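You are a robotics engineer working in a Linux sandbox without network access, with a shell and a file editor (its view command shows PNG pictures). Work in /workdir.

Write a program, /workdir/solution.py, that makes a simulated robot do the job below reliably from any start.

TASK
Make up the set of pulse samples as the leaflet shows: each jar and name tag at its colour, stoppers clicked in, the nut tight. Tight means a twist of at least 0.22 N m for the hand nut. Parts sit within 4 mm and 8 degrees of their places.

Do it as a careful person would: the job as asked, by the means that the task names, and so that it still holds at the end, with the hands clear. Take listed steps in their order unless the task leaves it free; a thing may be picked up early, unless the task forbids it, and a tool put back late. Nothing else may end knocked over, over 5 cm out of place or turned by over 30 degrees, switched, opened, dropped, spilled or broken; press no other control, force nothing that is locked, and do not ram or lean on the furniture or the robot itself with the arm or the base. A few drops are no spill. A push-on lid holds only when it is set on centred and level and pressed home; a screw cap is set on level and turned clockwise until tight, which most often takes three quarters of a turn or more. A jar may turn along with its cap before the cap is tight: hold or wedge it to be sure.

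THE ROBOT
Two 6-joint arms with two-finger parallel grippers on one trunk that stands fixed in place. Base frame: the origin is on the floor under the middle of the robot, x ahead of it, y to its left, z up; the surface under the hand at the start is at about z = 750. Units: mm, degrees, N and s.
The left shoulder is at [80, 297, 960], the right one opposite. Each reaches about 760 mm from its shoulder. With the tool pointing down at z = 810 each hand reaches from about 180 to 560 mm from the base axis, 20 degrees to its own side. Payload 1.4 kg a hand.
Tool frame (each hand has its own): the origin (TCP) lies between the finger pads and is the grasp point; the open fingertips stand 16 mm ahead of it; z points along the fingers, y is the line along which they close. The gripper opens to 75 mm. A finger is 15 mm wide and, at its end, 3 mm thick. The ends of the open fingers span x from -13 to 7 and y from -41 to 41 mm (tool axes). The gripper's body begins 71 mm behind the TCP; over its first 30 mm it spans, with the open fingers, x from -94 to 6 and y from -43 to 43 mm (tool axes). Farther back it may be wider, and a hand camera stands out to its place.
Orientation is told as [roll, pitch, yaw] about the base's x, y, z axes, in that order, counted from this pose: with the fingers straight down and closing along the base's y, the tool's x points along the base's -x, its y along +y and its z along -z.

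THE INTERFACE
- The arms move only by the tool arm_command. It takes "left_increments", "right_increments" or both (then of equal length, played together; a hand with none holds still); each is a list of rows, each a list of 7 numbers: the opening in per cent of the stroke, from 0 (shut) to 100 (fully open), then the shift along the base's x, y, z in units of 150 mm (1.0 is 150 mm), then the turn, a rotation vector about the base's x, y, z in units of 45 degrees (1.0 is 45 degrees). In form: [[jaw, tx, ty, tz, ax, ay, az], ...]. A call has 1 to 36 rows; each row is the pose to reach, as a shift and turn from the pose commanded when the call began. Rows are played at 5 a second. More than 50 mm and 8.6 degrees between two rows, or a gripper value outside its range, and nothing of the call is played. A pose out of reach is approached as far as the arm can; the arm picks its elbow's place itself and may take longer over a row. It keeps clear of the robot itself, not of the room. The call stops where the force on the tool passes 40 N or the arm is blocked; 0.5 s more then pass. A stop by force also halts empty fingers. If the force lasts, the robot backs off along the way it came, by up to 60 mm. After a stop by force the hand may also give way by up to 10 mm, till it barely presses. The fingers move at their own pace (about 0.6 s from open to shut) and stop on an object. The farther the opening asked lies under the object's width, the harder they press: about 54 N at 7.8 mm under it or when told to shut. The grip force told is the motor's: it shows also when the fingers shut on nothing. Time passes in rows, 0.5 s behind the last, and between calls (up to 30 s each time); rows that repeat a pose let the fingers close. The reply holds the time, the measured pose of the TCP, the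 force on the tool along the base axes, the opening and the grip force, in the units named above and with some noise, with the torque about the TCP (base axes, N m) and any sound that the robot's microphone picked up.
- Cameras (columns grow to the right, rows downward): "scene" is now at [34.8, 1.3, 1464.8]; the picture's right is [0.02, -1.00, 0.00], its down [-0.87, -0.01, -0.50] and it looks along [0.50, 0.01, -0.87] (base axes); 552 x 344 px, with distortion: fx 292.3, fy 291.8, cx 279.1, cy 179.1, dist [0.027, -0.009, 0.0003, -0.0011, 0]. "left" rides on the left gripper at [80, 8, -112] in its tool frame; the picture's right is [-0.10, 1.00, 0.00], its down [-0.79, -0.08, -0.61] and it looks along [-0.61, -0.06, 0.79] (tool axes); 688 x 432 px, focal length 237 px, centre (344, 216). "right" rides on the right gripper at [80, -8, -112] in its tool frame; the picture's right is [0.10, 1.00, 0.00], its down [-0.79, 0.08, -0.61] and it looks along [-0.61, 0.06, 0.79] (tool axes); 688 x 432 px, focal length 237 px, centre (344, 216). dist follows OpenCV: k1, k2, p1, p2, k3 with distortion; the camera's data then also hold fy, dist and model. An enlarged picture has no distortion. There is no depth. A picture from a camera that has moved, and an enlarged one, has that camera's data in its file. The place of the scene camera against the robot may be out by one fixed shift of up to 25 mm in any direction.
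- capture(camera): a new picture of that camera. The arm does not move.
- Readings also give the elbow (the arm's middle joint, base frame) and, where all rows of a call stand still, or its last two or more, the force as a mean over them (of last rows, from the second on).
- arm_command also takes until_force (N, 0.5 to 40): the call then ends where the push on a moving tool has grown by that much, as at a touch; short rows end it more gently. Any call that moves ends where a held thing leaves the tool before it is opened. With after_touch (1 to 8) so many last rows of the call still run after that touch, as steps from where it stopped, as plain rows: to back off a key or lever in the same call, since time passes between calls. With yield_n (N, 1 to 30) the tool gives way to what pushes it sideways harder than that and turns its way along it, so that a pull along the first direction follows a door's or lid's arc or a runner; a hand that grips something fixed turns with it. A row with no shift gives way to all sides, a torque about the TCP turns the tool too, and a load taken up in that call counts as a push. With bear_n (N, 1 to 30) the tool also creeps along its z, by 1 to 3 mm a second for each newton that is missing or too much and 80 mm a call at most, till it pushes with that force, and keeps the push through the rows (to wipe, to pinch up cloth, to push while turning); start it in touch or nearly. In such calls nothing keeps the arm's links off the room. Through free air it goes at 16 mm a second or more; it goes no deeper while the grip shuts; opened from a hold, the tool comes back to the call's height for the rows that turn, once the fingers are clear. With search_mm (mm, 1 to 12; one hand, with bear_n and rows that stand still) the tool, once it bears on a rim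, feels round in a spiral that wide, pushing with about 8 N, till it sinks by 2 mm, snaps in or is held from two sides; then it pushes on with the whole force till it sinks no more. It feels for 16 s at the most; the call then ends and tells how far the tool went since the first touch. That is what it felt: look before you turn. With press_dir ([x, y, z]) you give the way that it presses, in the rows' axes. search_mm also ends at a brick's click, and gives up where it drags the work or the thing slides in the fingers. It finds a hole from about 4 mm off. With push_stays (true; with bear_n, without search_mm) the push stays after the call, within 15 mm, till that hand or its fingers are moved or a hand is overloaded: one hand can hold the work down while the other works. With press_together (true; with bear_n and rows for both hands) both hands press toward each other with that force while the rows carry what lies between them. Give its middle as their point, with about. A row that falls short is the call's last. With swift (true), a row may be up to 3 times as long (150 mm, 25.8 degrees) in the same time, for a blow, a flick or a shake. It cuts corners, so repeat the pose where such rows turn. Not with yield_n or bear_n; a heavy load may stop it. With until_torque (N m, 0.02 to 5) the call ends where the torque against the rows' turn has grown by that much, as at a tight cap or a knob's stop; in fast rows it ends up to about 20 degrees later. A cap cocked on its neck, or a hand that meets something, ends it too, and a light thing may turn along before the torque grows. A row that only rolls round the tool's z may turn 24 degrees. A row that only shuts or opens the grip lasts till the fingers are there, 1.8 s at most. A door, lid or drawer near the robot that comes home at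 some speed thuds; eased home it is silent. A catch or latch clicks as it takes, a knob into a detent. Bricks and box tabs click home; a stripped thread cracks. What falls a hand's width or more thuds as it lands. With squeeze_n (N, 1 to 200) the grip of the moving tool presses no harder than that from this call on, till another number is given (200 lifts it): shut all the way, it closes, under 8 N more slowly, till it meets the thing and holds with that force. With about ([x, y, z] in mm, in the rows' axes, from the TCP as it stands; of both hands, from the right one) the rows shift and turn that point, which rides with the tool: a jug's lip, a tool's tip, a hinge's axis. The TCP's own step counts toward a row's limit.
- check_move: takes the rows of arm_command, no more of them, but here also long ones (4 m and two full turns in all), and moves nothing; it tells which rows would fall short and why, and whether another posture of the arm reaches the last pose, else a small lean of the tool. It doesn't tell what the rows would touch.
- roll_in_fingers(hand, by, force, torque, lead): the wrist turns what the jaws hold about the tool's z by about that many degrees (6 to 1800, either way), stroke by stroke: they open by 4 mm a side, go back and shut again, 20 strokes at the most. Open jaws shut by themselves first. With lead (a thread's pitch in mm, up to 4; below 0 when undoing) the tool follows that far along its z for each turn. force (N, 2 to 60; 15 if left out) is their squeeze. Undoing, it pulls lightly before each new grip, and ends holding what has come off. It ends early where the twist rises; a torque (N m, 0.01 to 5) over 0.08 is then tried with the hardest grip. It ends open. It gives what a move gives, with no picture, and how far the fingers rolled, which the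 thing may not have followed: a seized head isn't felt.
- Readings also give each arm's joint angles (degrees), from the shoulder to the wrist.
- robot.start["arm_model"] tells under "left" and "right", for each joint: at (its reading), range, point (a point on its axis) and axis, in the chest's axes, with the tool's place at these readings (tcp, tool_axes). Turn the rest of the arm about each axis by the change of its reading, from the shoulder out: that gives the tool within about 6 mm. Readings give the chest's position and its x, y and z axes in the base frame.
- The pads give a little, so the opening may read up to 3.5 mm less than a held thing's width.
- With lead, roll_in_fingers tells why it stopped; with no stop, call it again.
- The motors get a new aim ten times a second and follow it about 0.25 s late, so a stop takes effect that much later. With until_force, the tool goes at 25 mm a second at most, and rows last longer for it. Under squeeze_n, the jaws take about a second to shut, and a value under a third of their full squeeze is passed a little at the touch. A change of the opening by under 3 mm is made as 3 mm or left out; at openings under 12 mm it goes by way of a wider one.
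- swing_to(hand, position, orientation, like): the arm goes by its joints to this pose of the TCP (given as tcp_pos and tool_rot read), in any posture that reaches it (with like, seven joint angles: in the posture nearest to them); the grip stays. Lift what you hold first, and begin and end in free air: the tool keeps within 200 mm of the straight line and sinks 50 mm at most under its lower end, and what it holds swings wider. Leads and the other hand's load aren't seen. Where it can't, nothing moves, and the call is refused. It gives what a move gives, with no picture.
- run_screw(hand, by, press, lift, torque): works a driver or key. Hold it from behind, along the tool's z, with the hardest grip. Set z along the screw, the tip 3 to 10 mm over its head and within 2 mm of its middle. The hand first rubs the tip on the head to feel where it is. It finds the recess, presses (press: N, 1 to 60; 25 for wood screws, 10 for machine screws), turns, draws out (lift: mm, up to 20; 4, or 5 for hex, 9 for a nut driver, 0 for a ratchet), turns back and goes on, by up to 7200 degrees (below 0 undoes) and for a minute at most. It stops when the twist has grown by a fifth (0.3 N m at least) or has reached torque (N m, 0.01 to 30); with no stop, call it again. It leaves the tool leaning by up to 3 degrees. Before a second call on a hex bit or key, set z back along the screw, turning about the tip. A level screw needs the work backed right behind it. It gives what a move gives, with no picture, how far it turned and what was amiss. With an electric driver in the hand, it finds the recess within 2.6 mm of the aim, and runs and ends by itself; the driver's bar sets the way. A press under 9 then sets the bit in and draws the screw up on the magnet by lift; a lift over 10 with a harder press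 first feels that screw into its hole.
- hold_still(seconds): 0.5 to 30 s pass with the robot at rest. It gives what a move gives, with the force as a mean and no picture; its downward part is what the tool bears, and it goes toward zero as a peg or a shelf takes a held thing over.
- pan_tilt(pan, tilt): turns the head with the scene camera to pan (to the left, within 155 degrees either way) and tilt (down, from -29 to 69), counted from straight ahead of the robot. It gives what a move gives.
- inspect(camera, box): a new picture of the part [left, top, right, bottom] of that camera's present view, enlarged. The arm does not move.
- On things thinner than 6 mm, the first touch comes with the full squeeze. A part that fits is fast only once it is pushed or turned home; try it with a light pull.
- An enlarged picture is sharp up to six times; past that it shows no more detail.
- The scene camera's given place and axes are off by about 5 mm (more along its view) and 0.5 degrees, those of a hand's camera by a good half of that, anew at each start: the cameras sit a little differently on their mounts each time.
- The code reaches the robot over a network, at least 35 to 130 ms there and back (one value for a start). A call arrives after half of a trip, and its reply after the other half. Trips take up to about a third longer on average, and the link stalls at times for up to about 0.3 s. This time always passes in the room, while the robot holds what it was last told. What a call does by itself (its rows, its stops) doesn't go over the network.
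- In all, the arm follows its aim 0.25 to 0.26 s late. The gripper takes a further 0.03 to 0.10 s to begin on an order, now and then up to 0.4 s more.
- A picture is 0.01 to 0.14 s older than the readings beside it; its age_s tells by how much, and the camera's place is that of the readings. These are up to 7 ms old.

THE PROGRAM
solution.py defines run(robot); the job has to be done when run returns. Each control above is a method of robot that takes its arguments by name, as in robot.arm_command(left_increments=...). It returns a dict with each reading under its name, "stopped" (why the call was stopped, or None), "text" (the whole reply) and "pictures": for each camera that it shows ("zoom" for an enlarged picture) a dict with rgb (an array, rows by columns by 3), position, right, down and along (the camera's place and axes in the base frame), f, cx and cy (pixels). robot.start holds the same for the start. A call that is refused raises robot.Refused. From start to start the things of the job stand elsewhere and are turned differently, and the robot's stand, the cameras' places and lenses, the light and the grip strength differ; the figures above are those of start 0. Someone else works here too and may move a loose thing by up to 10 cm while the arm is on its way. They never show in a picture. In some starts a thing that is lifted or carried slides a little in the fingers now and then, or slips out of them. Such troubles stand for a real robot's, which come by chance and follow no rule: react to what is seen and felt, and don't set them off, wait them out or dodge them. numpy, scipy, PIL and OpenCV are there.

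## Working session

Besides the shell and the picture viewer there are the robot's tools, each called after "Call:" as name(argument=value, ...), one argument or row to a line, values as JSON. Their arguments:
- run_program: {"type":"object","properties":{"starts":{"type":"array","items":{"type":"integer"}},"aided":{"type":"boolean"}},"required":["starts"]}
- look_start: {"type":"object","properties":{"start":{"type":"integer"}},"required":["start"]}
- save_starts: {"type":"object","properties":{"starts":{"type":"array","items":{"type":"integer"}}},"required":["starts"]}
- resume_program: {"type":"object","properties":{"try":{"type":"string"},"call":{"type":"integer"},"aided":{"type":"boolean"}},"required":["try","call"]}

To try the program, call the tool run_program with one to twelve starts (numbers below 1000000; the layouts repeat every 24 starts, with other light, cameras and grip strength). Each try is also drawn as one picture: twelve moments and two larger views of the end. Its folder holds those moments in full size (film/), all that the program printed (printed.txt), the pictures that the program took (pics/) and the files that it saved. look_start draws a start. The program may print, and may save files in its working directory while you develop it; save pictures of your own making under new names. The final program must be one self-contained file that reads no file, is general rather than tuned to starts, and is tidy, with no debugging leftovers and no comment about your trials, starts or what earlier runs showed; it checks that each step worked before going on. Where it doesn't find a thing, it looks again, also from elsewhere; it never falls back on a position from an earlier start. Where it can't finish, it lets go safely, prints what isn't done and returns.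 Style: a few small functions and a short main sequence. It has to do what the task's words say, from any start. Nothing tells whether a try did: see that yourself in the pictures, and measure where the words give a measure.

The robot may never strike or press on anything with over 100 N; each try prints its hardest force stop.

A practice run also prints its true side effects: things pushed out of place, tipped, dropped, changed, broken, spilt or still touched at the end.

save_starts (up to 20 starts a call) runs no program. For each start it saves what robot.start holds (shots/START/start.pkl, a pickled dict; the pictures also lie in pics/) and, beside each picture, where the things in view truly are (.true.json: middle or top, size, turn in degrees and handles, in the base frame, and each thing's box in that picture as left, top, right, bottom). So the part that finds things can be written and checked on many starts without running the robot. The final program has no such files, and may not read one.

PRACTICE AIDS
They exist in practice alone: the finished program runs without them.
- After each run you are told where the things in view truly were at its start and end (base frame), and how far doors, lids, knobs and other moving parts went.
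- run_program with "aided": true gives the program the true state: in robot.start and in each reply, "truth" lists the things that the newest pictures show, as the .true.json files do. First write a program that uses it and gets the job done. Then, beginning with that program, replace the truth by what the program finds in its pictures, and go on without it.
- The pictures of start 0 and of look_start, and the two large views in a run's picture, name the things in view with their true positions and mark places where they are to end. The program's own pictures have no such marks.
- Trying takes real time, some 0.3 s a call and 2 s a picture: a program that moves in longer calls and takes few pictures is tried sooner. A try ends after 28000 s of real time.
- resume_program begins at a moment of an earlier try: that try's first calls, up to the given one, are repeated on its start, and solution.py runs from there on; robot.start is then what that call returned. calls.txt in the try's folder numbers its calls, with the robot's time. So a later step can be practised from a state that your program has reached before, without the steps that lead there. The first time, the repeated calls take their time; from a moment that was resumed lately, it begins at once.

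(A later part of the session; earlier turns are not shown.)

```bash
cd /workdir; ls; wc -l src/*.py
```

```text
__pycache__
build.sh
core.py
dev.py
kin.py
mont.py
pics
runs
shots
solution.py
src
start0
tmp
vis.py
  102 src/a_base.py
  316 src/b_vision.py
  127 src/b_z_parts.py
  273 src/c_arm.py
  116 src/d_scene.py
   68 src/e_bench.py
   84 src/f_plan.py
  144 src/g_carry.py
 1230 total
```

```bash
cd /workdir; cat src/a_base.py src/b_vision.py
```

```text
"""Makes up the pulse sample set: jars, stoppers, name tags, keeper bar and hand nut.

Lengths are in mm and poses are 4x4 matrices. The pose of a part is that of the middle of its foot.
Each arm is calibrated by looking at the tray, and every grasp and fit is steered by its hand camera.
"""
import cv2
import numpy as np
from scipy.optimize import least_squares

TABLE = 750.0
TRAY_TOP = 769.5
COLOURS = ("black", "red", "green", "yellow", "white", "orange")
POCKET_Y = dict(zip(COLOURS, (182.0, 116.0, 50.0, -50.0, -116.0, -182.0)))
SLOT_X, SLOT_FLOOR, POCKET_FLOOR = -46.0, -12.0, -12.0
RGB = dict(black=(52, 53, 55), red=(150, 50, 46), green=(62, 128, 62), yellow=(185, 152, 32),
           white=(195, 195, 190), orange=(190, 95, 35), wood=(165, 130, 72), flank=(100, 80, 38),
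           mat=(85, 103, 91), slot=(55, 38, 15), brown=(92, 66, 56), finger=(35, 35, 35))
PAD = 10.0  # the spot of the pads that is laid on a part lies this far ahead of the TCP
RELAY_COST = 10.0
DOWN = np.diag([-1.0, 1.0, -1.0, 1.0])
DEG = np.pi / 180


def DEBUG(*a):
    print(*a)


class Trouble(Exception):
    """A step that did not work."""


# ---------------------------------------------------------------- geometry

def pose(shift=(0, 0, 0), turn=(0, 0, 0)):
    """The pose with this shift and rotation vector."""
    result = np.eye(4)
    result[:3, :3] = cv2.Rodrigues(np.array(turn, float))[0]
    result[:3, 3] = shift
    return result


def at(x=0.0, y=0.0, z=0.0, yaw=0.0):
    return pose((x, y, z), (0, 0, yaw))


def rotvec(matrix):
    r = matrix[:3, :3]
    axis = np.array([r[2, 1] - r[1, 2], r[0, 2] - r[2, 0], r[1, 0] - r[0, 1]]) / 2
    sine = np.linalg.norm(axis)
    return axis * np.arctan2(sine, (np.trace(r) - 1) / 2) / max(sine, 1e-12)


def yaw_of(matrix):
    return np.arctan2(matrix[1, 0], matrix[0, 0])


def inverse(matrix):
    return np.linalg.inv(matrix)


def apply(matrix, points):
    return np.asarray(points, float) @ matrix[:3, :3].T + matrix[:3, 3]


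def gap(start, goal):
    """The shift and rotation vector that lead from one pose to another, in the outer frame."""
    return np.r_[goal[:3, 3] - start[:3, 3], rotvec(goal[:3, :3] @ start[:3, :3].T)]


def moved(start, step):
    result = pose(start[:3, 3] + step[:3], step[3:])
    result[:3, :3] = result[:3, :3] @ start[:3, :3]
    return result


def raised(matrix, height):
    return at(z=height) @ matrix


def frame(axes, origin):
    """The pose whose axes come nearest to these three rounded ones."""
    u, _, v = np.linalg.svd(np.transpose(axes))
    result = pose(origin)
    result[:3, :3] = u @ v
    return result


def from_angles(position, angles):
    roll, pitch, yaw = np.radians(angles)
    return at(*position, yaw) @ pose(turn=(0, pitch, 0)) @ pose(turn=(roll, 0, 0)) @ DOWN


def to_angles(matrix):
    r = matrix @ DOWN
    return np.degrees([np.arctan2(r[2, 1], r[2, 2]), -np.arcsin(r[2, 0]), yaw_of(r)])


def pointing(position, heading, tilt):
    """A tool pose whose fingers point down, tilted forward along the heading."""
    return at(*position, heading) @ pose(turn=(0, -tilt, 0)) @ DOWN


# ---------------------------------------------------------------- pictures

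def shade(name):
    return np.log(np.array(RGB[name]) + 12.0)


def tint(colours):
    return colours @ (np.eye(3) - 1 / 3).astype(colours.dtype)


def log_colour(picture):
    return cv2.GaussianBlur(np.log(picture["rgb"].astype(np.float32) + 12), (0, 0), 0.7)


def balance_of(picture):
    """What has to be added to a picture's log colour to give the mat its proper colour."""
    offsets = shade("mat") - log_colour(picture)[::4, ::4].reshape(-1, 3)
    greenish = offsets[np.abs(offsets @ [1, -1, 0] - 0.06) < 0.13]
    return np.median(greenish, 0) if len(greenish) > 100 else np.zeros(3)


def camera_pose(picture):
    return frame([picture["right"], picture["down"], picture["along"]], picture["position"])


def project(lens, points):
    """Pixels of points given in the camera's frame."""
    x, y = np.moveaxis(points[..., :2] / np.maximum(points[..., 2:], 1.0), -1, 0)
    if "dist" in lens:
        k1, k2, p1, p2, k3 = lens["dist"]
        r = np.minimum(x * x + y * y, 2.5)
        g = 1 + k1 * r + k2 * r ** 2 + k3 * r ** 3
        x, y = x * g + 2 * p1 * x * y + p2 * (r + 2 * x * x), y * g + p1 * (r + 2 * y * y) + 2 * p2 * x * y
    return np.stack([x * lens["f"] + lens["cx"], y * lens.get("fy", lens["f"]) + lens["cy"]], -1) - 0.5


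def enlarge(robot, camera, middle, zoom):
    """An enlarged picture around a point given in the camera's frame."""
    lens = robot.start["pictures"][camera]
    size = np.array(lens["rgb"].shape[1::-1])
    half = size / zoom / 2
    centre = np.clip(project(lens, middle), half, size - half)
    box = [int(round(v)) for v in np.r_[centre - half, centre + half]]
    return robot.inspect(camera=camera, box=box)["pictures"]["zoom"]


def finger_back(z):
    """How far the wedge of a finger reaches along the tool's x."""
    return np.interp(z, [-48, -35, -14, 16], [-94, -68, -38, -7])


def finger_thickness(z):
    return np.interp(z, [-48, -12, 16], [22, 7, 2.5])


class View:
    """A picture in log colour with its camera's pose; for a hand camera also the tool's pose and opening."""

    def __init__(self, picture, camera, balance=0.0, tool=None, opening=0.0):
        self.lens, self.camera, self.tool, self.opening = picture, camera, tool, opening
        self.image = (log_colour(picture) + balance).astype(np.float32)
        self.eye, self.inward, self.faces = camera[:3, 3], inverse(camera), {}

    def face(self, colour):
        """A map of how far each pixel has this colour, in light or in shade."""
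        if colour not in self.faces:
            seen, wanted = tint(self.image), tint(shade(colour)).astype(np.float32)
            light = self.image.mean(-1) - shade("mat").mean()
            if colour == "black":
                member = np.exp(-((seen - wanted) ** 2).sum(-1) / 0.03) * np.clip((-0.2 - light) / 0.25, 0, 1)
            elif colour == "white":
                member = np.interp(np.linalg.norm(seen - wanted, axis=-1), [0.05, 0.12], [1, 0])
                member = np.maximum(member * np.clip((0.4 + light) / 0.25, 0, 1), member ** 0.3 * (light > 0.4))
            else:
                along = seen @ wanted / (wanted @ wanted)
                across = ((seen - along[..., None] * wanted) ** 2).sum(-1) / (wanted @ wanted + 0.1)
                member = np.exp(-across / 0.06) * np.interp(along, [0.5, 0.7, 1.8, 2.2], [0, 1, 1, 0])
            self.faces[colour] = member.astype(np.float32)
        return self.faces[colour]

    def pixels(self, points):
        return project(self.lens, apply(self.inward, points))

    def scale(self, point):
        """Pixels to the millimetre at a point."""
        return self.lens["f"] / max(apply(self.inward, point)[2], 30.0)

    def sample(self, pixels, image=None):
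        image = self.image if image is None else image
        grid = pixels.astype(np.float32)
        return cv2.remap(image, grid[..., 0], grid[..., 1], cv2.INTER_LINEAR, borderMode=cv2.BORDER_REPLICATE)

    def shows(self, points):
        """Which points are inside the picture and not behind the gripper."""
        pixels = self.pixels(points)
        seen = (pixels > 3).all(-1) & (pixels < np.array(self.image.shape[1::-1]) - 4).all(-1)
        seen &= apply(self.inward, points)[..., 2] > 20
        if self.tool is not None:
            eye, ends = apply(inverse(self.tool), self.eye), apply(inverse(self.tool), points)
            for level in (-90, -75, -62, -50, -40, -30, -22, -15, -8, -2, 4, 9, 13, 17):
                share = (level - eye[2]) / np.maximum(ends[..., 2] - eye[2], 1e-3)
                x, y, _ = np.moveaxis(eye + share[..., None] * (ends - eye), -1, 0)
                side = np.abs(y) - self.opening / 2
                solid = (side > 1.5) & (side < finger_thickness(level) + 3) if level > -60 else side < 25
                seen &= ~(solid & (share < 1) & (x < 8) & (x > finger_back(level) - 2))
        return seen


# ---------------------------------------------------------------- outlines and their fit

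def arc(centre, radius, count, first=0.0, last=360.0, outward=1):
    """Edge points, each with its tangent and the way out of the face that it bounds."""
    angle = np.radians(first + (last - first) * (np.arange(count) + 0.5) / count)
    ray = np.c_[np.cos(angle), np.sin(angle), 0 * angle]
    return np.stack([np.array(centre) + radius * ray, np.cross([0, 0, 1], ray), outward * ray], 1)


def line(first, last, outward, count):
    first, along = np.array(first, float), np.subtract(last, first)
    return np.array([(first + along * (k + 0.5) / count, along / np.linalg.norm(along), outward)
                     for k in range(count)])


def between(edges, inside, outside):
    """Edges with the change of colour that is to be met across them."""
    change = np.broadcast_to(shade(outside) - shade(inside), (len(edges), 1, 3))
    return np.concatenate([edges, change], 1)


def flanks(radius, low, high, eye):
    """The two upright edges of a cylinder as an eye sees it."""
    toward, spread = np.arctan2(eye[1], eye[0]), np.arccos(min(radius / np.hypot(*eye[:2]), 1))
    rays = [np.array([np.cos(angle), np.sin(angle), 0]) for angle in (toward - spread, toward + spread)]
    return np.concatenate([line(radius * ray + [0, 0, low], radius * ray + [0, 0, high], ray, int(high - low) // 2 + 1)
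                           for ray in rays])


def turned_outline(profile, eye):
    """The silhouette of a turned body, whose profile is a list of (radius, height) from foot to top."""
    corners = np.array([(0, 0), *profile, (0, profile[-1][1])], float)
    steps = np.diff(corners, axis=0)
    normals = steps[:, ::-1] * [1, -1] / np.linalg.norm(steps, axis=1)[:, None]
    parts = [flanks(r, low + 0.5, high - 0.5, eye) for (r, low), (s, high) in zip(profile, profile[1:]) if r == s]
    for (radius, height), (outward, upward) in zip(profile, normals[:-1] + normals[1:]):
        parts.append(arc((0, 0, height), radius, int(3 * radius), outward=outward))
        parts[-1][:, 2, 2] = upward
    edges = np.concatenate(parts)
    beside = edges[:, 0] + 0.25 * edges[:, 2]
    rays = (beside - eye) / np.linalg.norm(beside - eye, axis=1)[:, None]
    spots = beside + np.arange(-35, 35, 0.5)[:, None, None] * rays
    inside = np.hypot(spots[..., 0], spots[..., 1]) < np.interp(spots[..., 2], *corners[1:-1].T[::-1], 0, 0)
    return edges[~inside.any(0)]


def block_outline(low, high, eye, corner):
    """The silhouette of a block between two corners, without the ends of its edges."""
    bounds, parts = np.array([low, high], float), []
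    facing = [eye < bounds[0], eye > bounds[1]]
    for axis, (a, b) in enumerate(((1, 2), (0, 2), (0, 1))):
        length = high[axis] - low[axis] - 2 * corner
        for i, j in np.ndindex(2, 2):
            if facing[i][a] != facing[j][b] and length > 0:
                ends, outward = bounds + [[corner], [-corner]], np.zeros(3)
                ends[:, a], ends[:, b], outward[[a, b]] = bounds[i, a], bounds[j, b], (2 * i - 1, 2 * j - 1)
                parts.append(line(*ends, outward, int(2.5 * length ** 0.6)))
    return np.concatenate(parts)


def tray_outline():
    parts = [between(line((34.6, -212, 0), (34.6, 212, 0), (1, 0, 0), 50), "wood", "mat"),
             between(line((-61, -212, -1), (-61, 212, -1), (-1, 0, 0), 60), "wood", "flank")]
    for colour, y in POCKET_Y.items():
        parts += [between(arc((0, y, 0), 30.85, 48), colour, "wood"),
                  between(arc((0, y, 0), 25.15, 24), "wood", colour)]
        for s in (1, -1):
            x, z = SLOT_X + 3.15 * s, -0.7 - 0.3 * s
            parts += [between(line((x, y - 20, z), (x, y + 20, z), (s, 0, 0), 10), "slot", "wood"),
                      between(line((-48, y + 22.7 * s, -0.8), (-44, y + 22.7 * s, -0.8), (0, s, 0), 3),
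                              "slot", "wood")]
    parts += [between(line((-52, 221.6 * s, -0.2), (26, 221.6 * s, -0.2), (0, s, 0), 16), "wood", "mat")
              for s in (1, -1)]
    return np.concatenate(parts)


def finger_outline():
    """The outline of the fully opened fingers, in the tool's frame."""
    parts = []
    for s in (1, -1):
        parts += [line((5.5, 40.9 * s, 14), (5.5, 45.1 * s, -9.5), (0, s, 0), 14),
                  line((5.5, 46.1 * s, -13.1), (5.3, 57.2 * s, -39.3), (0, s, 0), 14),
                  line((5.5, 39.3 * s, 15.9), (5.5, 40.2 * s, 15.9), (0, 0, 1), 4),
                  line((-8.7, 38.1 * s, 14.6), (-37, 39.6 * s, -13.4), (0, -s, 0), 14)]
    return between(np.concatenate(parts), "finger", "mat")


TRAY = tray_outline()


def drawn(view, outline, where):
    """Pixels, outward normals in the picture and visibility of an outline at a pose."""
    points = apply(where, outline[:, 0])
    pixels = view.pixels(points)
    along, out = (view.pixels(points + 0.1 * outline[:, k] @ where[:3, :3].T) - pixels for k in (1, 2))
    normals = np.c_[along[:, 1], -along[:, 0]]
    normals *= np.sign((normals * out).sum(1, keepdims=True)) / (np.linalg.norm(normals, axis=1)[:, None] + 1e-12)
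    return pixels, normals, view.shows(points)


def likeness(change, wanted):
    """How much of the wanted change of colour a change holds, less what it holds besides."""
    size = np.linalg.norm(wanted, axis=-1)
    along = (change * wanted).sum(-1) / size
    return (along - np.sqrt(np.maximum((change ** 2).sum(-1) - along ** 2, 0))) / size


def stepping_out(change, inner, outer):
    """How well a change of colour fits the edge of a face, given how far either side has the face's colour."""
    return np.tanh(np.sqrt((change ** 2).sum(-1) + 5 * (tint(change) ** 2).sum(-1)) / 0.45) * inner * (1 - 0.5 * outer)


def find_edges(view, pixels, normals, wanted, reach, face=None):
    """Where the edge lies along each normal, and whether it is a clear one.

    An edge is the wanted change of colour or, given a map of the face's colour, any step out of that face.
    """
    steps = np.arange(-2 * int(reach + 3), 2 * int(reach + 3) + 1) / 2
    spots = pixels[:, None] + steps[:, None] * normals[:, None]
    profile = view.sample(spots)
    change = profile[:, 6:] - profile[:, :-6]
    if face is None:
        score = np.minimum(likeness(change, wanted[:, None]), 1.2)
    else:
        member = view.sample(spots, face)
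        score = stepping_out(change, member[:, :-6], member[:, 6:])
    best = np.argmax(score * (1 - 0.3 * (steps[3:-3] / reach) ** 2), 1)
    rows = np.arange(len(best))
    slope = (np.diff(np.exp(profile), axis=1) * change[rows, best][:, None]).sum(2)
    middles = steps[:-1] + 0.25
    weight = np.maximum(slope, 0) ** 2 * (np.abs(middles - steps[best + 3][:, None]) < 2.1)
    return (weight * middles).sum(1) / (weight.sum(1) + 1e-9), score[rows, best] > 0.2


def fit(view, outline, guess, spread, reaches=(8, 5, 3, 2), face=None):
    """The pose at which an outline lies on the picture's edges, and the share and number of points that do.

    spread tells how far each of the guess's six freedoms may be off (mm, degrees), in the thing's own axes.
    """
    stiffness = (0.5 / (np.array(spread, float) * [1, 1, 1, DEG, DEG, DEG])) ** 2
    where, good, seen = guess, np.zeros(0), np.zeros(0)
    for reach in reaches:
        pixels, normals, seen = drawn(view, outline, where)
        if seen.sum() < 10:
            return guess, 0.0, 0
        offset, clear = find_edges(view, pixels[seen], normals[seen], outline[seen, -1], reach, face)
        targets = (pixels[seen] + offset[:, None] * normals[seen])[clear]
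        normals, points = normals[seen][clear], outline[seen, 0][clear]
        for _ in range(4):
            now = view.pixels(apply(where, points))
            error = ((targets - now) * normals).sum(1)
            pull = np.transpose([((view.pixels(apply(where, points + 0.1 * axis)) - now) * normals).sum(1) * 10
                                 for axis in np.eye(3)])
            rows = np.c_[pull, np.cross(points, pull)]
            weight = 1 / (1 + (error / (0.25 * reach)) ** 2) ** 2
            drift = inverse(guess) @ where
            step = np.linalg.solve(rows.T @ (rows * weight[:, None]) + np.diag(stiffness),
                                   rows.T @ (error * weight) - stiffness * np.r_[drift[:3, 3], rotvec(drift)])
            where = where @ pose(step[:3], step[3:])
        good = np.abs(error) < 0.45 * reach
    return where, good.sum() / seen.sum(), int(good.sum())


def best_of(view, outline, poses, face=None):
    """The one of these poses at which an outline lies best on the picture's edges, and its score."""
    middle = poses[len(poses) // 2]
    _, normals, seen = drawn(view, outline, middle)
    if seen.sum() < 10:
        return middle, 0.0
    keep = np.flatnonzero(seen)[::seen.sum() // (240 if face is None else 80) + 1]
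    pixels = view.pixels(outline[keep, 0] @ poses[:, :3, :3].transpose(0, 2, 1) + poses[:, None, :3, 3])
    offset = normals[keep] * max(1.7, 1.3 * view.scale(middle[:3, 3]))
    inner, outer = pixels - offset, pixels + offset
    change = view.sample(outer) - view.sample(inner)
    if face is None:
        score = np.clip(likeness(change, outline[keep, 3]), 0, 0.6).mean(1)
    else:
        score = stepping_out(change, view.sample(inner, face), view.sample(outer, face)).mean(1)
    return poses[score.argmax()], score.max()


def around(guess, xs=(0,), ys=(0,), zs=(0,), turns=((0, 0, 0),)):
    """Poses on a grid round a guess, in its own axes."""
    shifts = np.stack(np.meshgrid(xs, ys, zs, indexing="ij"), -1).reshape(-1, 3)
    poses = np.repeat([pose(turn=turn) for turn in turns], len(shifts), 0)
    poses[:, :3, 3] = np.tile(shifts, (len(turns), 1))
    return guess @ poses


def span(half, step):
    return np.arange(-(half // step), half // step + 1) * step


def swivel(view, outline, guess, reach):
    """The guess, turned about the camera by up to reach degrees to where the outline matches best."""
    grid, found = span(reach, 160 / view.lens["f"]) * DEG, []
    for roll in span(reach, 1.5) * DEG:
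        turns = np.array([pose(turn=(a, b, roll)) for a in grid for b in grid])
        found.append(best_of(view, outline, view.camera @ turns @ view.inward @ guess))
    return max(found, key=lambda entry: entry[1])[0]


def shuffle(view, outline, guess):
    """The guess, moved over the table to where the outline matches best."""
    turns = [(0, 0, turn * DEG) for turn in span(3, 1)]
    return best_of(view, outline, around(guess, span(20, 2), span(20, 2), turns=turns))[0]
```

```bash
cd /workdir; cat src/b_z_parts.py
```

```text
# ---------------------------------------------------------------- the parts

def solid(where, half_x, half_y, radius, top):
    """An obstacle: an upright block with round corners that reaches up to top over a pose."""
    return [*where[:2, 3], yaw_of(where), half_x, half_y, radius, where[2, 3] + top]


class Part:
    """A part of the set. Its class tells its shape, how it is held and how it is fitted."""

    round, zoom, aim_zoom, weight = True, 2.8, 2.0, 0.0
    loose, leeway = (2, 2, 1, 3, 3, 0.01), 1.8
    roughly = (0,)  # turns (degrees) to try when looking for it

    def __init__(self, name, colour, home):
        self.name, self.colour, self.home = name, colour, home
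        self.pose, self.done = None, False

    def outline(self, eye, held):
        return turned_outline(self.profile, eye)

    def solids(self, where):
        return [solid(where, 0, 0, radius, top) for radius, top in self.tiers]

    def grip(self, tilt, heading=0.0, lean=0.0, along=0.0):
        """The tool's pose in the part's frame, with the pads on the part and the fingertips over its ledge."""
        turn = pose(turn=(0, -lean * DEG, 0)) @ pointing((0, 0, 0), heading * DEG, tilt * DEG) @ at(z=-PAD)
        tips = apply(turn, [(x, 0, 16) for x in (-7, 6)])
        return at(0, along, max(self.waist, self.ledge + 1.7 - tips[:, 2].min())) @ turn

    def grips(self, side):
        """The ways to hold it, each after its cost."""
        return [(abs(tilt - 15) ** 1.5 / 12, self.grip(tilt))
                for tilt in (15, 10, 20, 5, 25, 0, 30, 35, 40, 44, 48, 52, 55)]

    def underside(self):
        """Points round its foot."""
        _, _, _, half_x, half_y, radius, _ = self.solids(np.eye(4))[0]
        return np.array([(x, y, 0) for x in (-half_x - radius, 0, half_x + radius)
                         for y in np.linspace(-1, 1, int(half_y) // 10 + 3) * (half_y + radius)])

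    def stand(self, where):
        """What it is kept on, as obstacles."""
        return []

    def locate(self, view, poses, spread, held=False):
        """Its pose in a view, starting from the best of these poses, and a score for how clear it is."""
        face, where = view.face(self.colour), poses[len(poses) // 2]
        where, _ = best_of(view, self.outline(apply(inverse(where), view.eye), held), poses, face)
        outline = self.outline(apply(inverse(where), view.eye), held)
        pixel = view.scale(where[:3, 3])
        where, _, _ = fit(view, outline, where, spread, (2 + 1.5 * pixel, 2 + 0.6 * pixel, 2), face)
        return where, best_of(view, outline, where[None], face)[1]

    def find(self, view, guess, reach):
        """Its pose and score where it stands within reach of a guess."""
        poses = around(guess, span(reach, 2), span(reach, 2), turns=[(0, 0, turn * DEG) for turn in self.roughly])
        return self.locate(view, poses, (5, 5, 0.3, 0.05, 0.05, 0.01 if self.round else 5))


class Jar(Part):
    tiers, width, height, foot = ((22.5, 50), (18, 62)), 45, 62, 0
    rank, clear, room = 3, 0.28, 14
    waist, ledge, play, entry, weight, leeway = 35, 0, 7, 12, 0.8, 5

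    def outline(self, eye, held):
        toward = np.arctan2(eye[1], eye[0]) / DEG
        rims = [arc((0, 0, height), 22.5, 36, toward - 72, toward + 72) for height in (29.5, 45.4)]
        rims[0][:, 2], rims[1][:, 2] = (0, 0, -1), (0, 0, 1)
        return np.concatenate([*rims, flanks(22.5, 30.5, 44.4, eye), flanks(22.5, 31, 44, eye)])


class Stopper(Part):
    profile = ((12.5, 0), (14.1, 2), (14.1, 9), (18.5, 9), (18.5, 13), (10.8, 13), (10.8, 27), (8.3, 30))
    tiers, width, height, foot = ((18.5, 13), (10.8, 30)), 21.6, 30, 0
    rank, clear, room = 2, 0.55, 10
    waist, ledge, play, entry = 22, 13.5, 7, 9


class Nut(Part):
    profile = ((10, 0), (10, 4), (16, 4), (16, 14))
    tiers, width, height, foot = ((16, 14),), 32, 14, 0
    rank, clear, room = 4, 0.35, 10
    waist, ledge, play, entry = 9, 1.5, 7, 18


class Tag(Part):
    round, roughly, loose = False, (-8, 0, 8), (2, 1, 1, 1, 3, 3)
    width, height, foot = 44, 36, 4
    rank, clear, room = 1, 0.5, 1
    waist, ledge, play, entry, leeway = 27, 14, 5, 12, 3

    def outline(self, eye, held):
        edges = block_outline((-2.5, -22, 0 if held else 14), (2.5, 22, 36), eye, 1)
        return edges if held else edges[edges[:, 0, 2] > 14.1]

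    def solids(self, where):
        return [solid(where, 2.5, 22, 0, 36)]

    def stand(self, where):
        return [solid(where, 20, 33, 0, 13)]


class Bar(Part):
    round, roughly, loose, zoom, aim_zoom = False, (-1, 0, 1), (2, 3, 2, 3, 8, 2), 1.5, 1.5
    width, height, foot = 40, 10, 14
    rank, clear, room = 0, 0.4, 0
    waist, ledge, play, entry, weight = 5, -9, 5, 28, 1.0

    def outline(self, eye, held):
        holes = [arc((0, y, 10), 13.4, 24, outward=-1) for y in POCKET_Y.values()]
        return np.concatenate([block_outline((-20, -212, 0), (20, 212, 10), eye, 7), *holes,
                               arc((0, 0, 10), 4.9, 16, outward=-1)])

    def solids(self, where):
        return [solid(where, 20, 212, 0, 10)]

    def grips(self, side):
        return sorted([(abs(tilt - 20) / 6 + max(lean - 8, 0) ** 2 / 25 + along / 12,
                        self.grip(tilt, -90 * side, lean, along * side))
                       for tilt in (10, 20, 30, 40) for lean in (0, 8, 12, 16, 20, 24) for along in (0, 18, 36, 55, 83, 116)],
                      key=lambda entry: entry[0])

    def stand(self, where):
        return [solid(where @ at(y=y), 30, 7, 0, 6) for y in (-82, 82)]
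```

```bash
cd /workdir; cat src/c_arm.py
```

```text
# ---------------------------------------------------------------- an arm

class Arm:
    """One arm: its chain of joints, the errors of that chain, and moves that allow for the joints' friction."""

    JOINTS = [0, 1, 3, 4, 5, 6]
    # How far off each may be: base shift and turn, joint zeros, tool shift and turn, and the joints' play.
    DOUBT = np.r_[15, 15, 10, np.radians([0.6, 0.6, 0.1, 3, 1, 1, 3, 3, 3]), 1, 1, 1,
                  np.radians([0.3, 0.3, 0.3] + [0.04] * 6)]
    PLAY = np.radians([0.14, 0.04, 0.03, 0.06, 0.07, 0.09])
    STIFFNESS = np.array([80, 80, 80, 10, 10, 10]) * 1e3  # N mm / rad
    WRIST = np.array([0, 0, 0, 1, 1, 1])

    def __init__(self, robot, name):
        self.robot, self.name, self.side = robot, name, 1 if name == "left" else -1
        model = robot.start["arm_model"][name]
        chest = frame(robot.start["chest axes"], robot.start["chest position"])
        self.zero = np.radians(model["at"])[self.JOINTS]
        self.limits = np.radians(model["range"])[self.JOINTS]
        self.points = apply(chest, model["point"])[self.JOINTS]
        axes = np.array(model["axis"])[self.JOINTS] @ chest[:3, :3].T
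        self.axes = axes / np.linalg.norm(axes, axis=1)[:, None]
        self.home = chest @ frame(model["tool_axes"], model["tcp"])
        self.read_mount = inverse(self.home) @ camera_pose(robot.start["pictures"][name])
        self.mount = self.read_mount
        self.errors, self.sightings = np.zeros(len(self.DOUBT)), []
        self.friction = np.radians([[0.45, 1.2, 1.0, 0.75, 0.65, 0.65], [0.45, 1.5, 1.2, 0.7, 0.65, 0.65]])
        self.way, self.jaw, self.load, self.parked, self.balance = np.zeros(6), 100.0, 0.0, False, 0.0
        self.note(robot.start)
        self.aim = self.joints

    def chain(self, joints):
        """The pose that the robot reads at these joint angles, and its Jacobian."""
        link, axes, points = np.eye(4), [], []
        for axis, point, angle in zip(self.axes, self.points, joints - self.zero):
            axes.append(link[:3, :3] @ axis)
            points.append(apply(link, point))
            step = pose(turn=axis * angle)
            step[:3, 3] = point - step[:3, :3] @ point
            link = link @ step
        link = link @ self.home
        return link, np.r_[np.cross(axes, link[:3, 3] - np.array(points)).T, np.transpose(axes)]

    def unchain(self, goal, joints):
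        """The joint angles that read as this pose, and how far they fall short (mm)."""
        weight = np.array([1, 1, 1, 200, 200, 200.0])
        for _ in range(25):
            now, jacobian = self.chain(joints)
            error, jacobian = gap(now, goal) * weight, jacobian * weight[:, None]
            if np.abs(error).max() < 0.005:
                break
            step = np.linalg.solve(jacobian.T @ jacobian + 4 * np.eye(6), jacobian.T @ error)
            joints = np.clip(joints + step / max(1, np.abs(step).max() / 0.5), *self.limits.T)
        return joints, np.abs(error).max()

    def corrections(self, errors, way):
        return (pose(errors[:3], errors[3:6]), errors[6:12] - (self.PLAY + errors[18:]) * way,
                pose(errors[12:15], errors[15:18]))

    def tool(self, joints=None, way=None, errors=None):
        """Where the tool truly is, as far as the calibration knows."""
        base, zeros, flange = self.corrections(self.errors if errors is None else errors,
                                               self.way if way is None else way)
        return base @ self.chain((self.joints if joints is None else joints) + zeros)[0] @ flange

    def solve(self, goal, joints=None):
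        """The joint readings that bring the tool truly to a pose, and how far they fall short (mm)."""
        base, zeros, flange = self.corrections(self.errors, self.way)
        if joints is None:
            heading = self.heading(goal[:3, 3])
            joints = np.r_[-self.side * heading, np.radians([45, 65, 55, 90, 0])]
        joints, short = self.unchain(inverse(base) @ goal @ inverse(flange), joints + zeros)
        return joints - zeros, short

    def nearest(self, goal):
        """This pose, drawn toward the shoulder as far as it takes to bring it well within reach."""
        for _ in range(12):
            joints, short = self.solve(goal)
            if short < 0.1 and joints[2] > 22 * DEG:
                break
            heading = self.heading(goal[:3, 3])
            goal = at(-8 * np.cos(heading), -8 * np.sin(heading)) @ goal
        return goal

    def heading(self, point):
        return np.arctan2(point[1] - self.points[0, 1], point[0] - self.points[0, 0])

    def note(self, reply):
        """Takes in the readings of a reply."""
        joints = np.radians(reply[self.name + "_joint angles"])[self.JOINTS]
        read, jacobian = self.chain(joints)
        self.joints = joints + np.linalg.pinv(jacobian[:3]) @ (reply[self.name + "_tcp_pos"] - read[:3, 3])
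        self.width = reply[self.name + "_width"]

    def play(self, commands, jaws=None, **options):
        """Plays commanded joint angles, one row each, and returns the last reply."""
        rows, last = [], self.aim
        for joints, jaw in zip(commands, jaws or [self.jaw] * len(commands)):
            step = gap(self.chain(last)[0], self.chain(joints)[0])
            count = int(max(np.linalg.norm(step[:3]) / 44, np.linalg.norm(step[3:]) / (8.2 * DEG))) + 1
            rows += [(last + (joints - last) * (k + 1) / count, jaw) for k in range(count)]
            last = joints
        self.parked = False
        for first in range(0, len(rows), 36):
            start, units = self.chain(self.aim)[0], np.repeat([150, 45 * DEG], 3)
            steps = [[float(jaw), *(gap(start, self.chain(joints)[0]) / units).tolist()]
                     for joints, jaw in rows[first:first + 36]]
            reply = self.robot.arm_command(**{self.name + "_increments": steps}, **options)
            self.note(reply)
            self.aim, self.jaw = rows[first:first + 36][-1]
            if reply["stopped"] or "out of reach" in reply["text"]:
                self.aim = self.joints
                if "until_torque" not in options:
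                    raise Trouble(f"a move of the {self.name} arm fell short: {reply['stopped'] or 'out of reach'}")
                break
        return reply

    def bearing(self, joints, push=0.0):
        """The command at which the arm rests at these joint angles, carries its load and pushes down (N)."""
        return (joints + (self.friction[0] - self.friction[1]) / 2
                + self.chain(joints)[1][2] * (self.load - push) / self.STIFFNESS)

    def follow(self, path, hold=4, free=True, **options):
        """Leads the joints along a path, each commanded ahead by what its friction will take."""
        commands, last, push = [], self.joints, np.zeros(6)
        for joints in path:
            push = np.clip(push + (joints - last) / (0.08 * DEG), -1, 1)
            self.way = np.clip(self.way + (joints - last) / self.PLAY, -1, 1)
            commands.append(self.bearing(joints) + push * self.friction.mean(0))
            last = joints
        before = self.joints
        reply = self.play(commands + commands[-1:] * hold, **options)
        if free and hold >= 3 and not reply["stopped"]:
            short = np.clip((last - self.joints) * push, -0.6 * DEG, 0.6 * DEG) * (np.abs(last - before) > 0.4 * DEG)
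            self.friction = np.maximum(self.friction + 0.2 * short * [push == 1, push == -1], 0.1 * DEG)
        return reply

    def route(self, goals, pace):
        """Joint angles along straight lines through the goals, easing in and out of each."""
        path, start, joints = [], self.tool(), self.joints
        for goal in goals:
            step = gap(start, goal)
            count = int(max(np.linalg.norm(step[:3]), 5 * np.linalg.norm(step[3:]) / DEG) / pace) + 1
            for share in np.arange(1, count + 1) / count:
                eased = 0.5 * share + 0.25 * (1 - np.cos(np.pi * share))
                joints, short = self.solve(moved(start, step * eased), joints)
                path.append(joints)
            path += [joints] * (2 if goal is not goals[-1] else 0)
            if short > 8:
                raise Trouble(f"the {self.name} arm cannot reach {goal[:3, 3].round()}")
            start = goal
        return path

    def move(self, *goals, pace=25.0, **options):
        """Takes the tool through these poses, by about pace mm a row."""
        return self.follow(self.route(goals, pace), **options)

    def rock(self, command, joints, strength=2.0, rows=18):
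        """Rocks some joints round a command, less and less, which frees them of their friction."""
        wave = np.sign(np.sin((np.arange(rows)[:, None] + [0.5, 2.5, 0.5, 0.5, 1.5, 0.5]) * np.pi / 2))
        size = np.linspace(strength, 0.5, rows)[:, None] * self.friction.mean(0) * joints
        self.way = self.way * (1 - joints)
        return self.play([*(command + wave * size), command])

    def dip(self, joints):
        """The turn of the shoulder that lowers the tool by a millimetre, and the shift that this gives."""
        shift = self.chain(joints)[1][:3, 1]
        return np.eye(6)[1] / -shift[2], shift / -shift[2]

    def trim(self, goal, held, within, height=np.inf, angle=3.0):
        """Turns the wrist till the shoulder alone would take a thing in the hand exactly to a pose.

        Where the thing is more than height over or under that pose, the shoulder is turned as well.
        """
        command = self.bearing(self.joints)
        for k in range(4):
            here, (turn, slope) = self.tool() @ held, self.dip(self.joints)
            error = gap(here, goal)
            sideways, lifted, turned = (error[:3] + slope * error[2])[:2], abs(error[2]) > height, abs(error[5]) / DEG
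            DEBUG(f'      trim {k} {sideways} {error[2]:.1f} {error[5]/DEG:.2f}')
            if np.linalg.norm(sideways) < within and not lifted and turned < angle:
                break
            wrist = self.chain(self.joints)[1][:, 3:]
            shifts = wrist[:3] + np.cross(wrist[3:].T, here[:3, 3] - self.tool()[:3, 3]).T
            step = np.linalg.solve(np.r_[(shifts + np.outer(slope, shifts[2]))[:2], wrist[5:]], np.r_[sideways, error[5]])
            command = command + (np.r_[0, 0, 0, step] + turn * (shifts[2] @ step - error[2]) * lifted) * (0.8 if k else 1)
            self.rock(command, self.WRIST + np.eye(6)[1] * lifted)

    def press(self, force):
        """Pushes straight down with a force (N) on what the hand bears on, and eases off again."""
        return self.play([self.bearing(self.joints, force * share) for share in (0.25, 0.5, 0.75, 1, 1, 1, 1, 0.5, 0.1)])

    def open_to(self, width, **options):
        """Sets the fingers to an opening (mm) while the arm stays where it is."""
        return self.play([self.bearing(self.joints)] * 4, [np.clip(width / 0.75, 0, 100)] * 4, **options)

    def swing(self, goal):
        """A quick move through free air, after which the commanded pose is known again."""
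        joints = self.solve(goal)[0]
        command = self.chain(joints)[0]
        self.note(self.robot.swing_to(hand=self.name, position=command[:3, 3].tolist(),
                                      orientation=to_angles(command).tolist()))
        self.aim, self.parked = joints, False

    def park(self):
        """Takes the hand up and out to its side, clear of the work and of the scene camera's view."""
        if not self.parked:
            here = self.tool()
            if here[2, 3] < 910:
                self.move(self.nearest(raised(here, 920 - here[2, 3])), hold=0)
            self.swing(pointing((60, 500 * self.side, 990), 85 * DEG * self.side, 0))
            self.parked = True

    def look(self, point=None, zoom=1.0):
        """A picture from the hand camera, enlarged around a point if one is given."""
        if point is None:
            picture = self.robot.capture(camera=self.name)["pictures"][self.name]
            self.balance = balance_of(picture)
        else:
            picture = enlarge(self.robot, self.name, apply(inverse(self.tool() @ self.mount), point), zoom)
        self.joints = self.unchain(camera_pose(picture) @ inverse(self.read_mount), self.joints)[0]
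        return View(picture, self.tool() @ self.mount, self.balance, self.tool(), self.width)

    def find_fingers(self):
        """Learns where the camera sits from its picture of the open fingers; True if they were clear."""
        view = self.look(apply(self.tool(), (0, 0, -10)), 2.6)
        bare = View(view.lens, self.read_mount)
        guess = np.eye(4)
        for reaches in ((26, 18, 12), (8, 5, 3, 3)):
            guess, share, _ = fit(bare, finger_outline(), guess, (6, 6, 6, 0.2, 0.2, 0.2), reaches)
        if share > 0.6:
            self.mount = inverse(guess) @ self.read_mount
        return share > 0.6

    def learn(self, camera):
        """Fits the arm's errors anew, with one more true pose of its camera."""
        self.sightings.append((self.joints, self.way, camera))

        def misfit(errors):
            gaps = [gap(self.tool(joints, way, errors) @ self.mount, seen) for joints, way, seen in self.sightings]
            return np.r_[(gaps / np.repeat([0.7, 0.17 * DEG], 3)).ravel(), errors / self.DOUBT]

        self.errors = least_squares(misfit, self.errors, x_scale=self.DOUBT, max_nfev=8).x


def calibrate(arm, tray):
    """Looks at the tray from a range of postures and learns the arm's errors from it."""
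    # The tool's place before the tray's middle (x, y to the arm's side, z), its heading, tilt and lean.
    stands = ((-110, 140, 170, 0, 0, 0), (-60, 200, 135, -35, 5, 12), (-110, 30, 130, 0, 20, -15),
              (-20, 40, 150, -35, 25, 0), (-150, 190, 120, 10, -8, -12), (-10, 170, 125, -50, 12, -10),
              (-70, -20, 125, 20, 22, 12), (-70, 120, 115, 25, 10, 0))
    fingers = False
    for x, y, z, heading, tilt, lean in stands:
        place = apply(tray, (x, y * arm.side, z))
        goal = pointing(place, heading * DEG * arm.side, tilt * DEG) @ pose(turn=(lean * DEG * arm.side, 0, 0))
        if arm.solve(goal)[1] > 0.1:
            continue
        if not fingers:
            arm.swing(goal)
            arm.open_to(75)
            fingers = arm.find_fingers()
            arm.jaw = 0
        arm.move(goal, hold=5)
        view = arm.look()
        guess = swivel(view, TRAY, tray, 9 if not arm.sightings else 3)
        seen, share, count = fit(view, TRAY, guess, (30, 30, 30, 6, 6, 6), (8, 6, 4, 3, 2, 2))
        if share > 0.55 and count > 200:
            arm.learn(tray @ inverse(seen) @ view.camera)
    arm.park()
    if not fingers or len(arm.sightings) < 4:
        raise Trouble(f"the {arm.name} hand camera cannot make out its fingers and the tray")
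```

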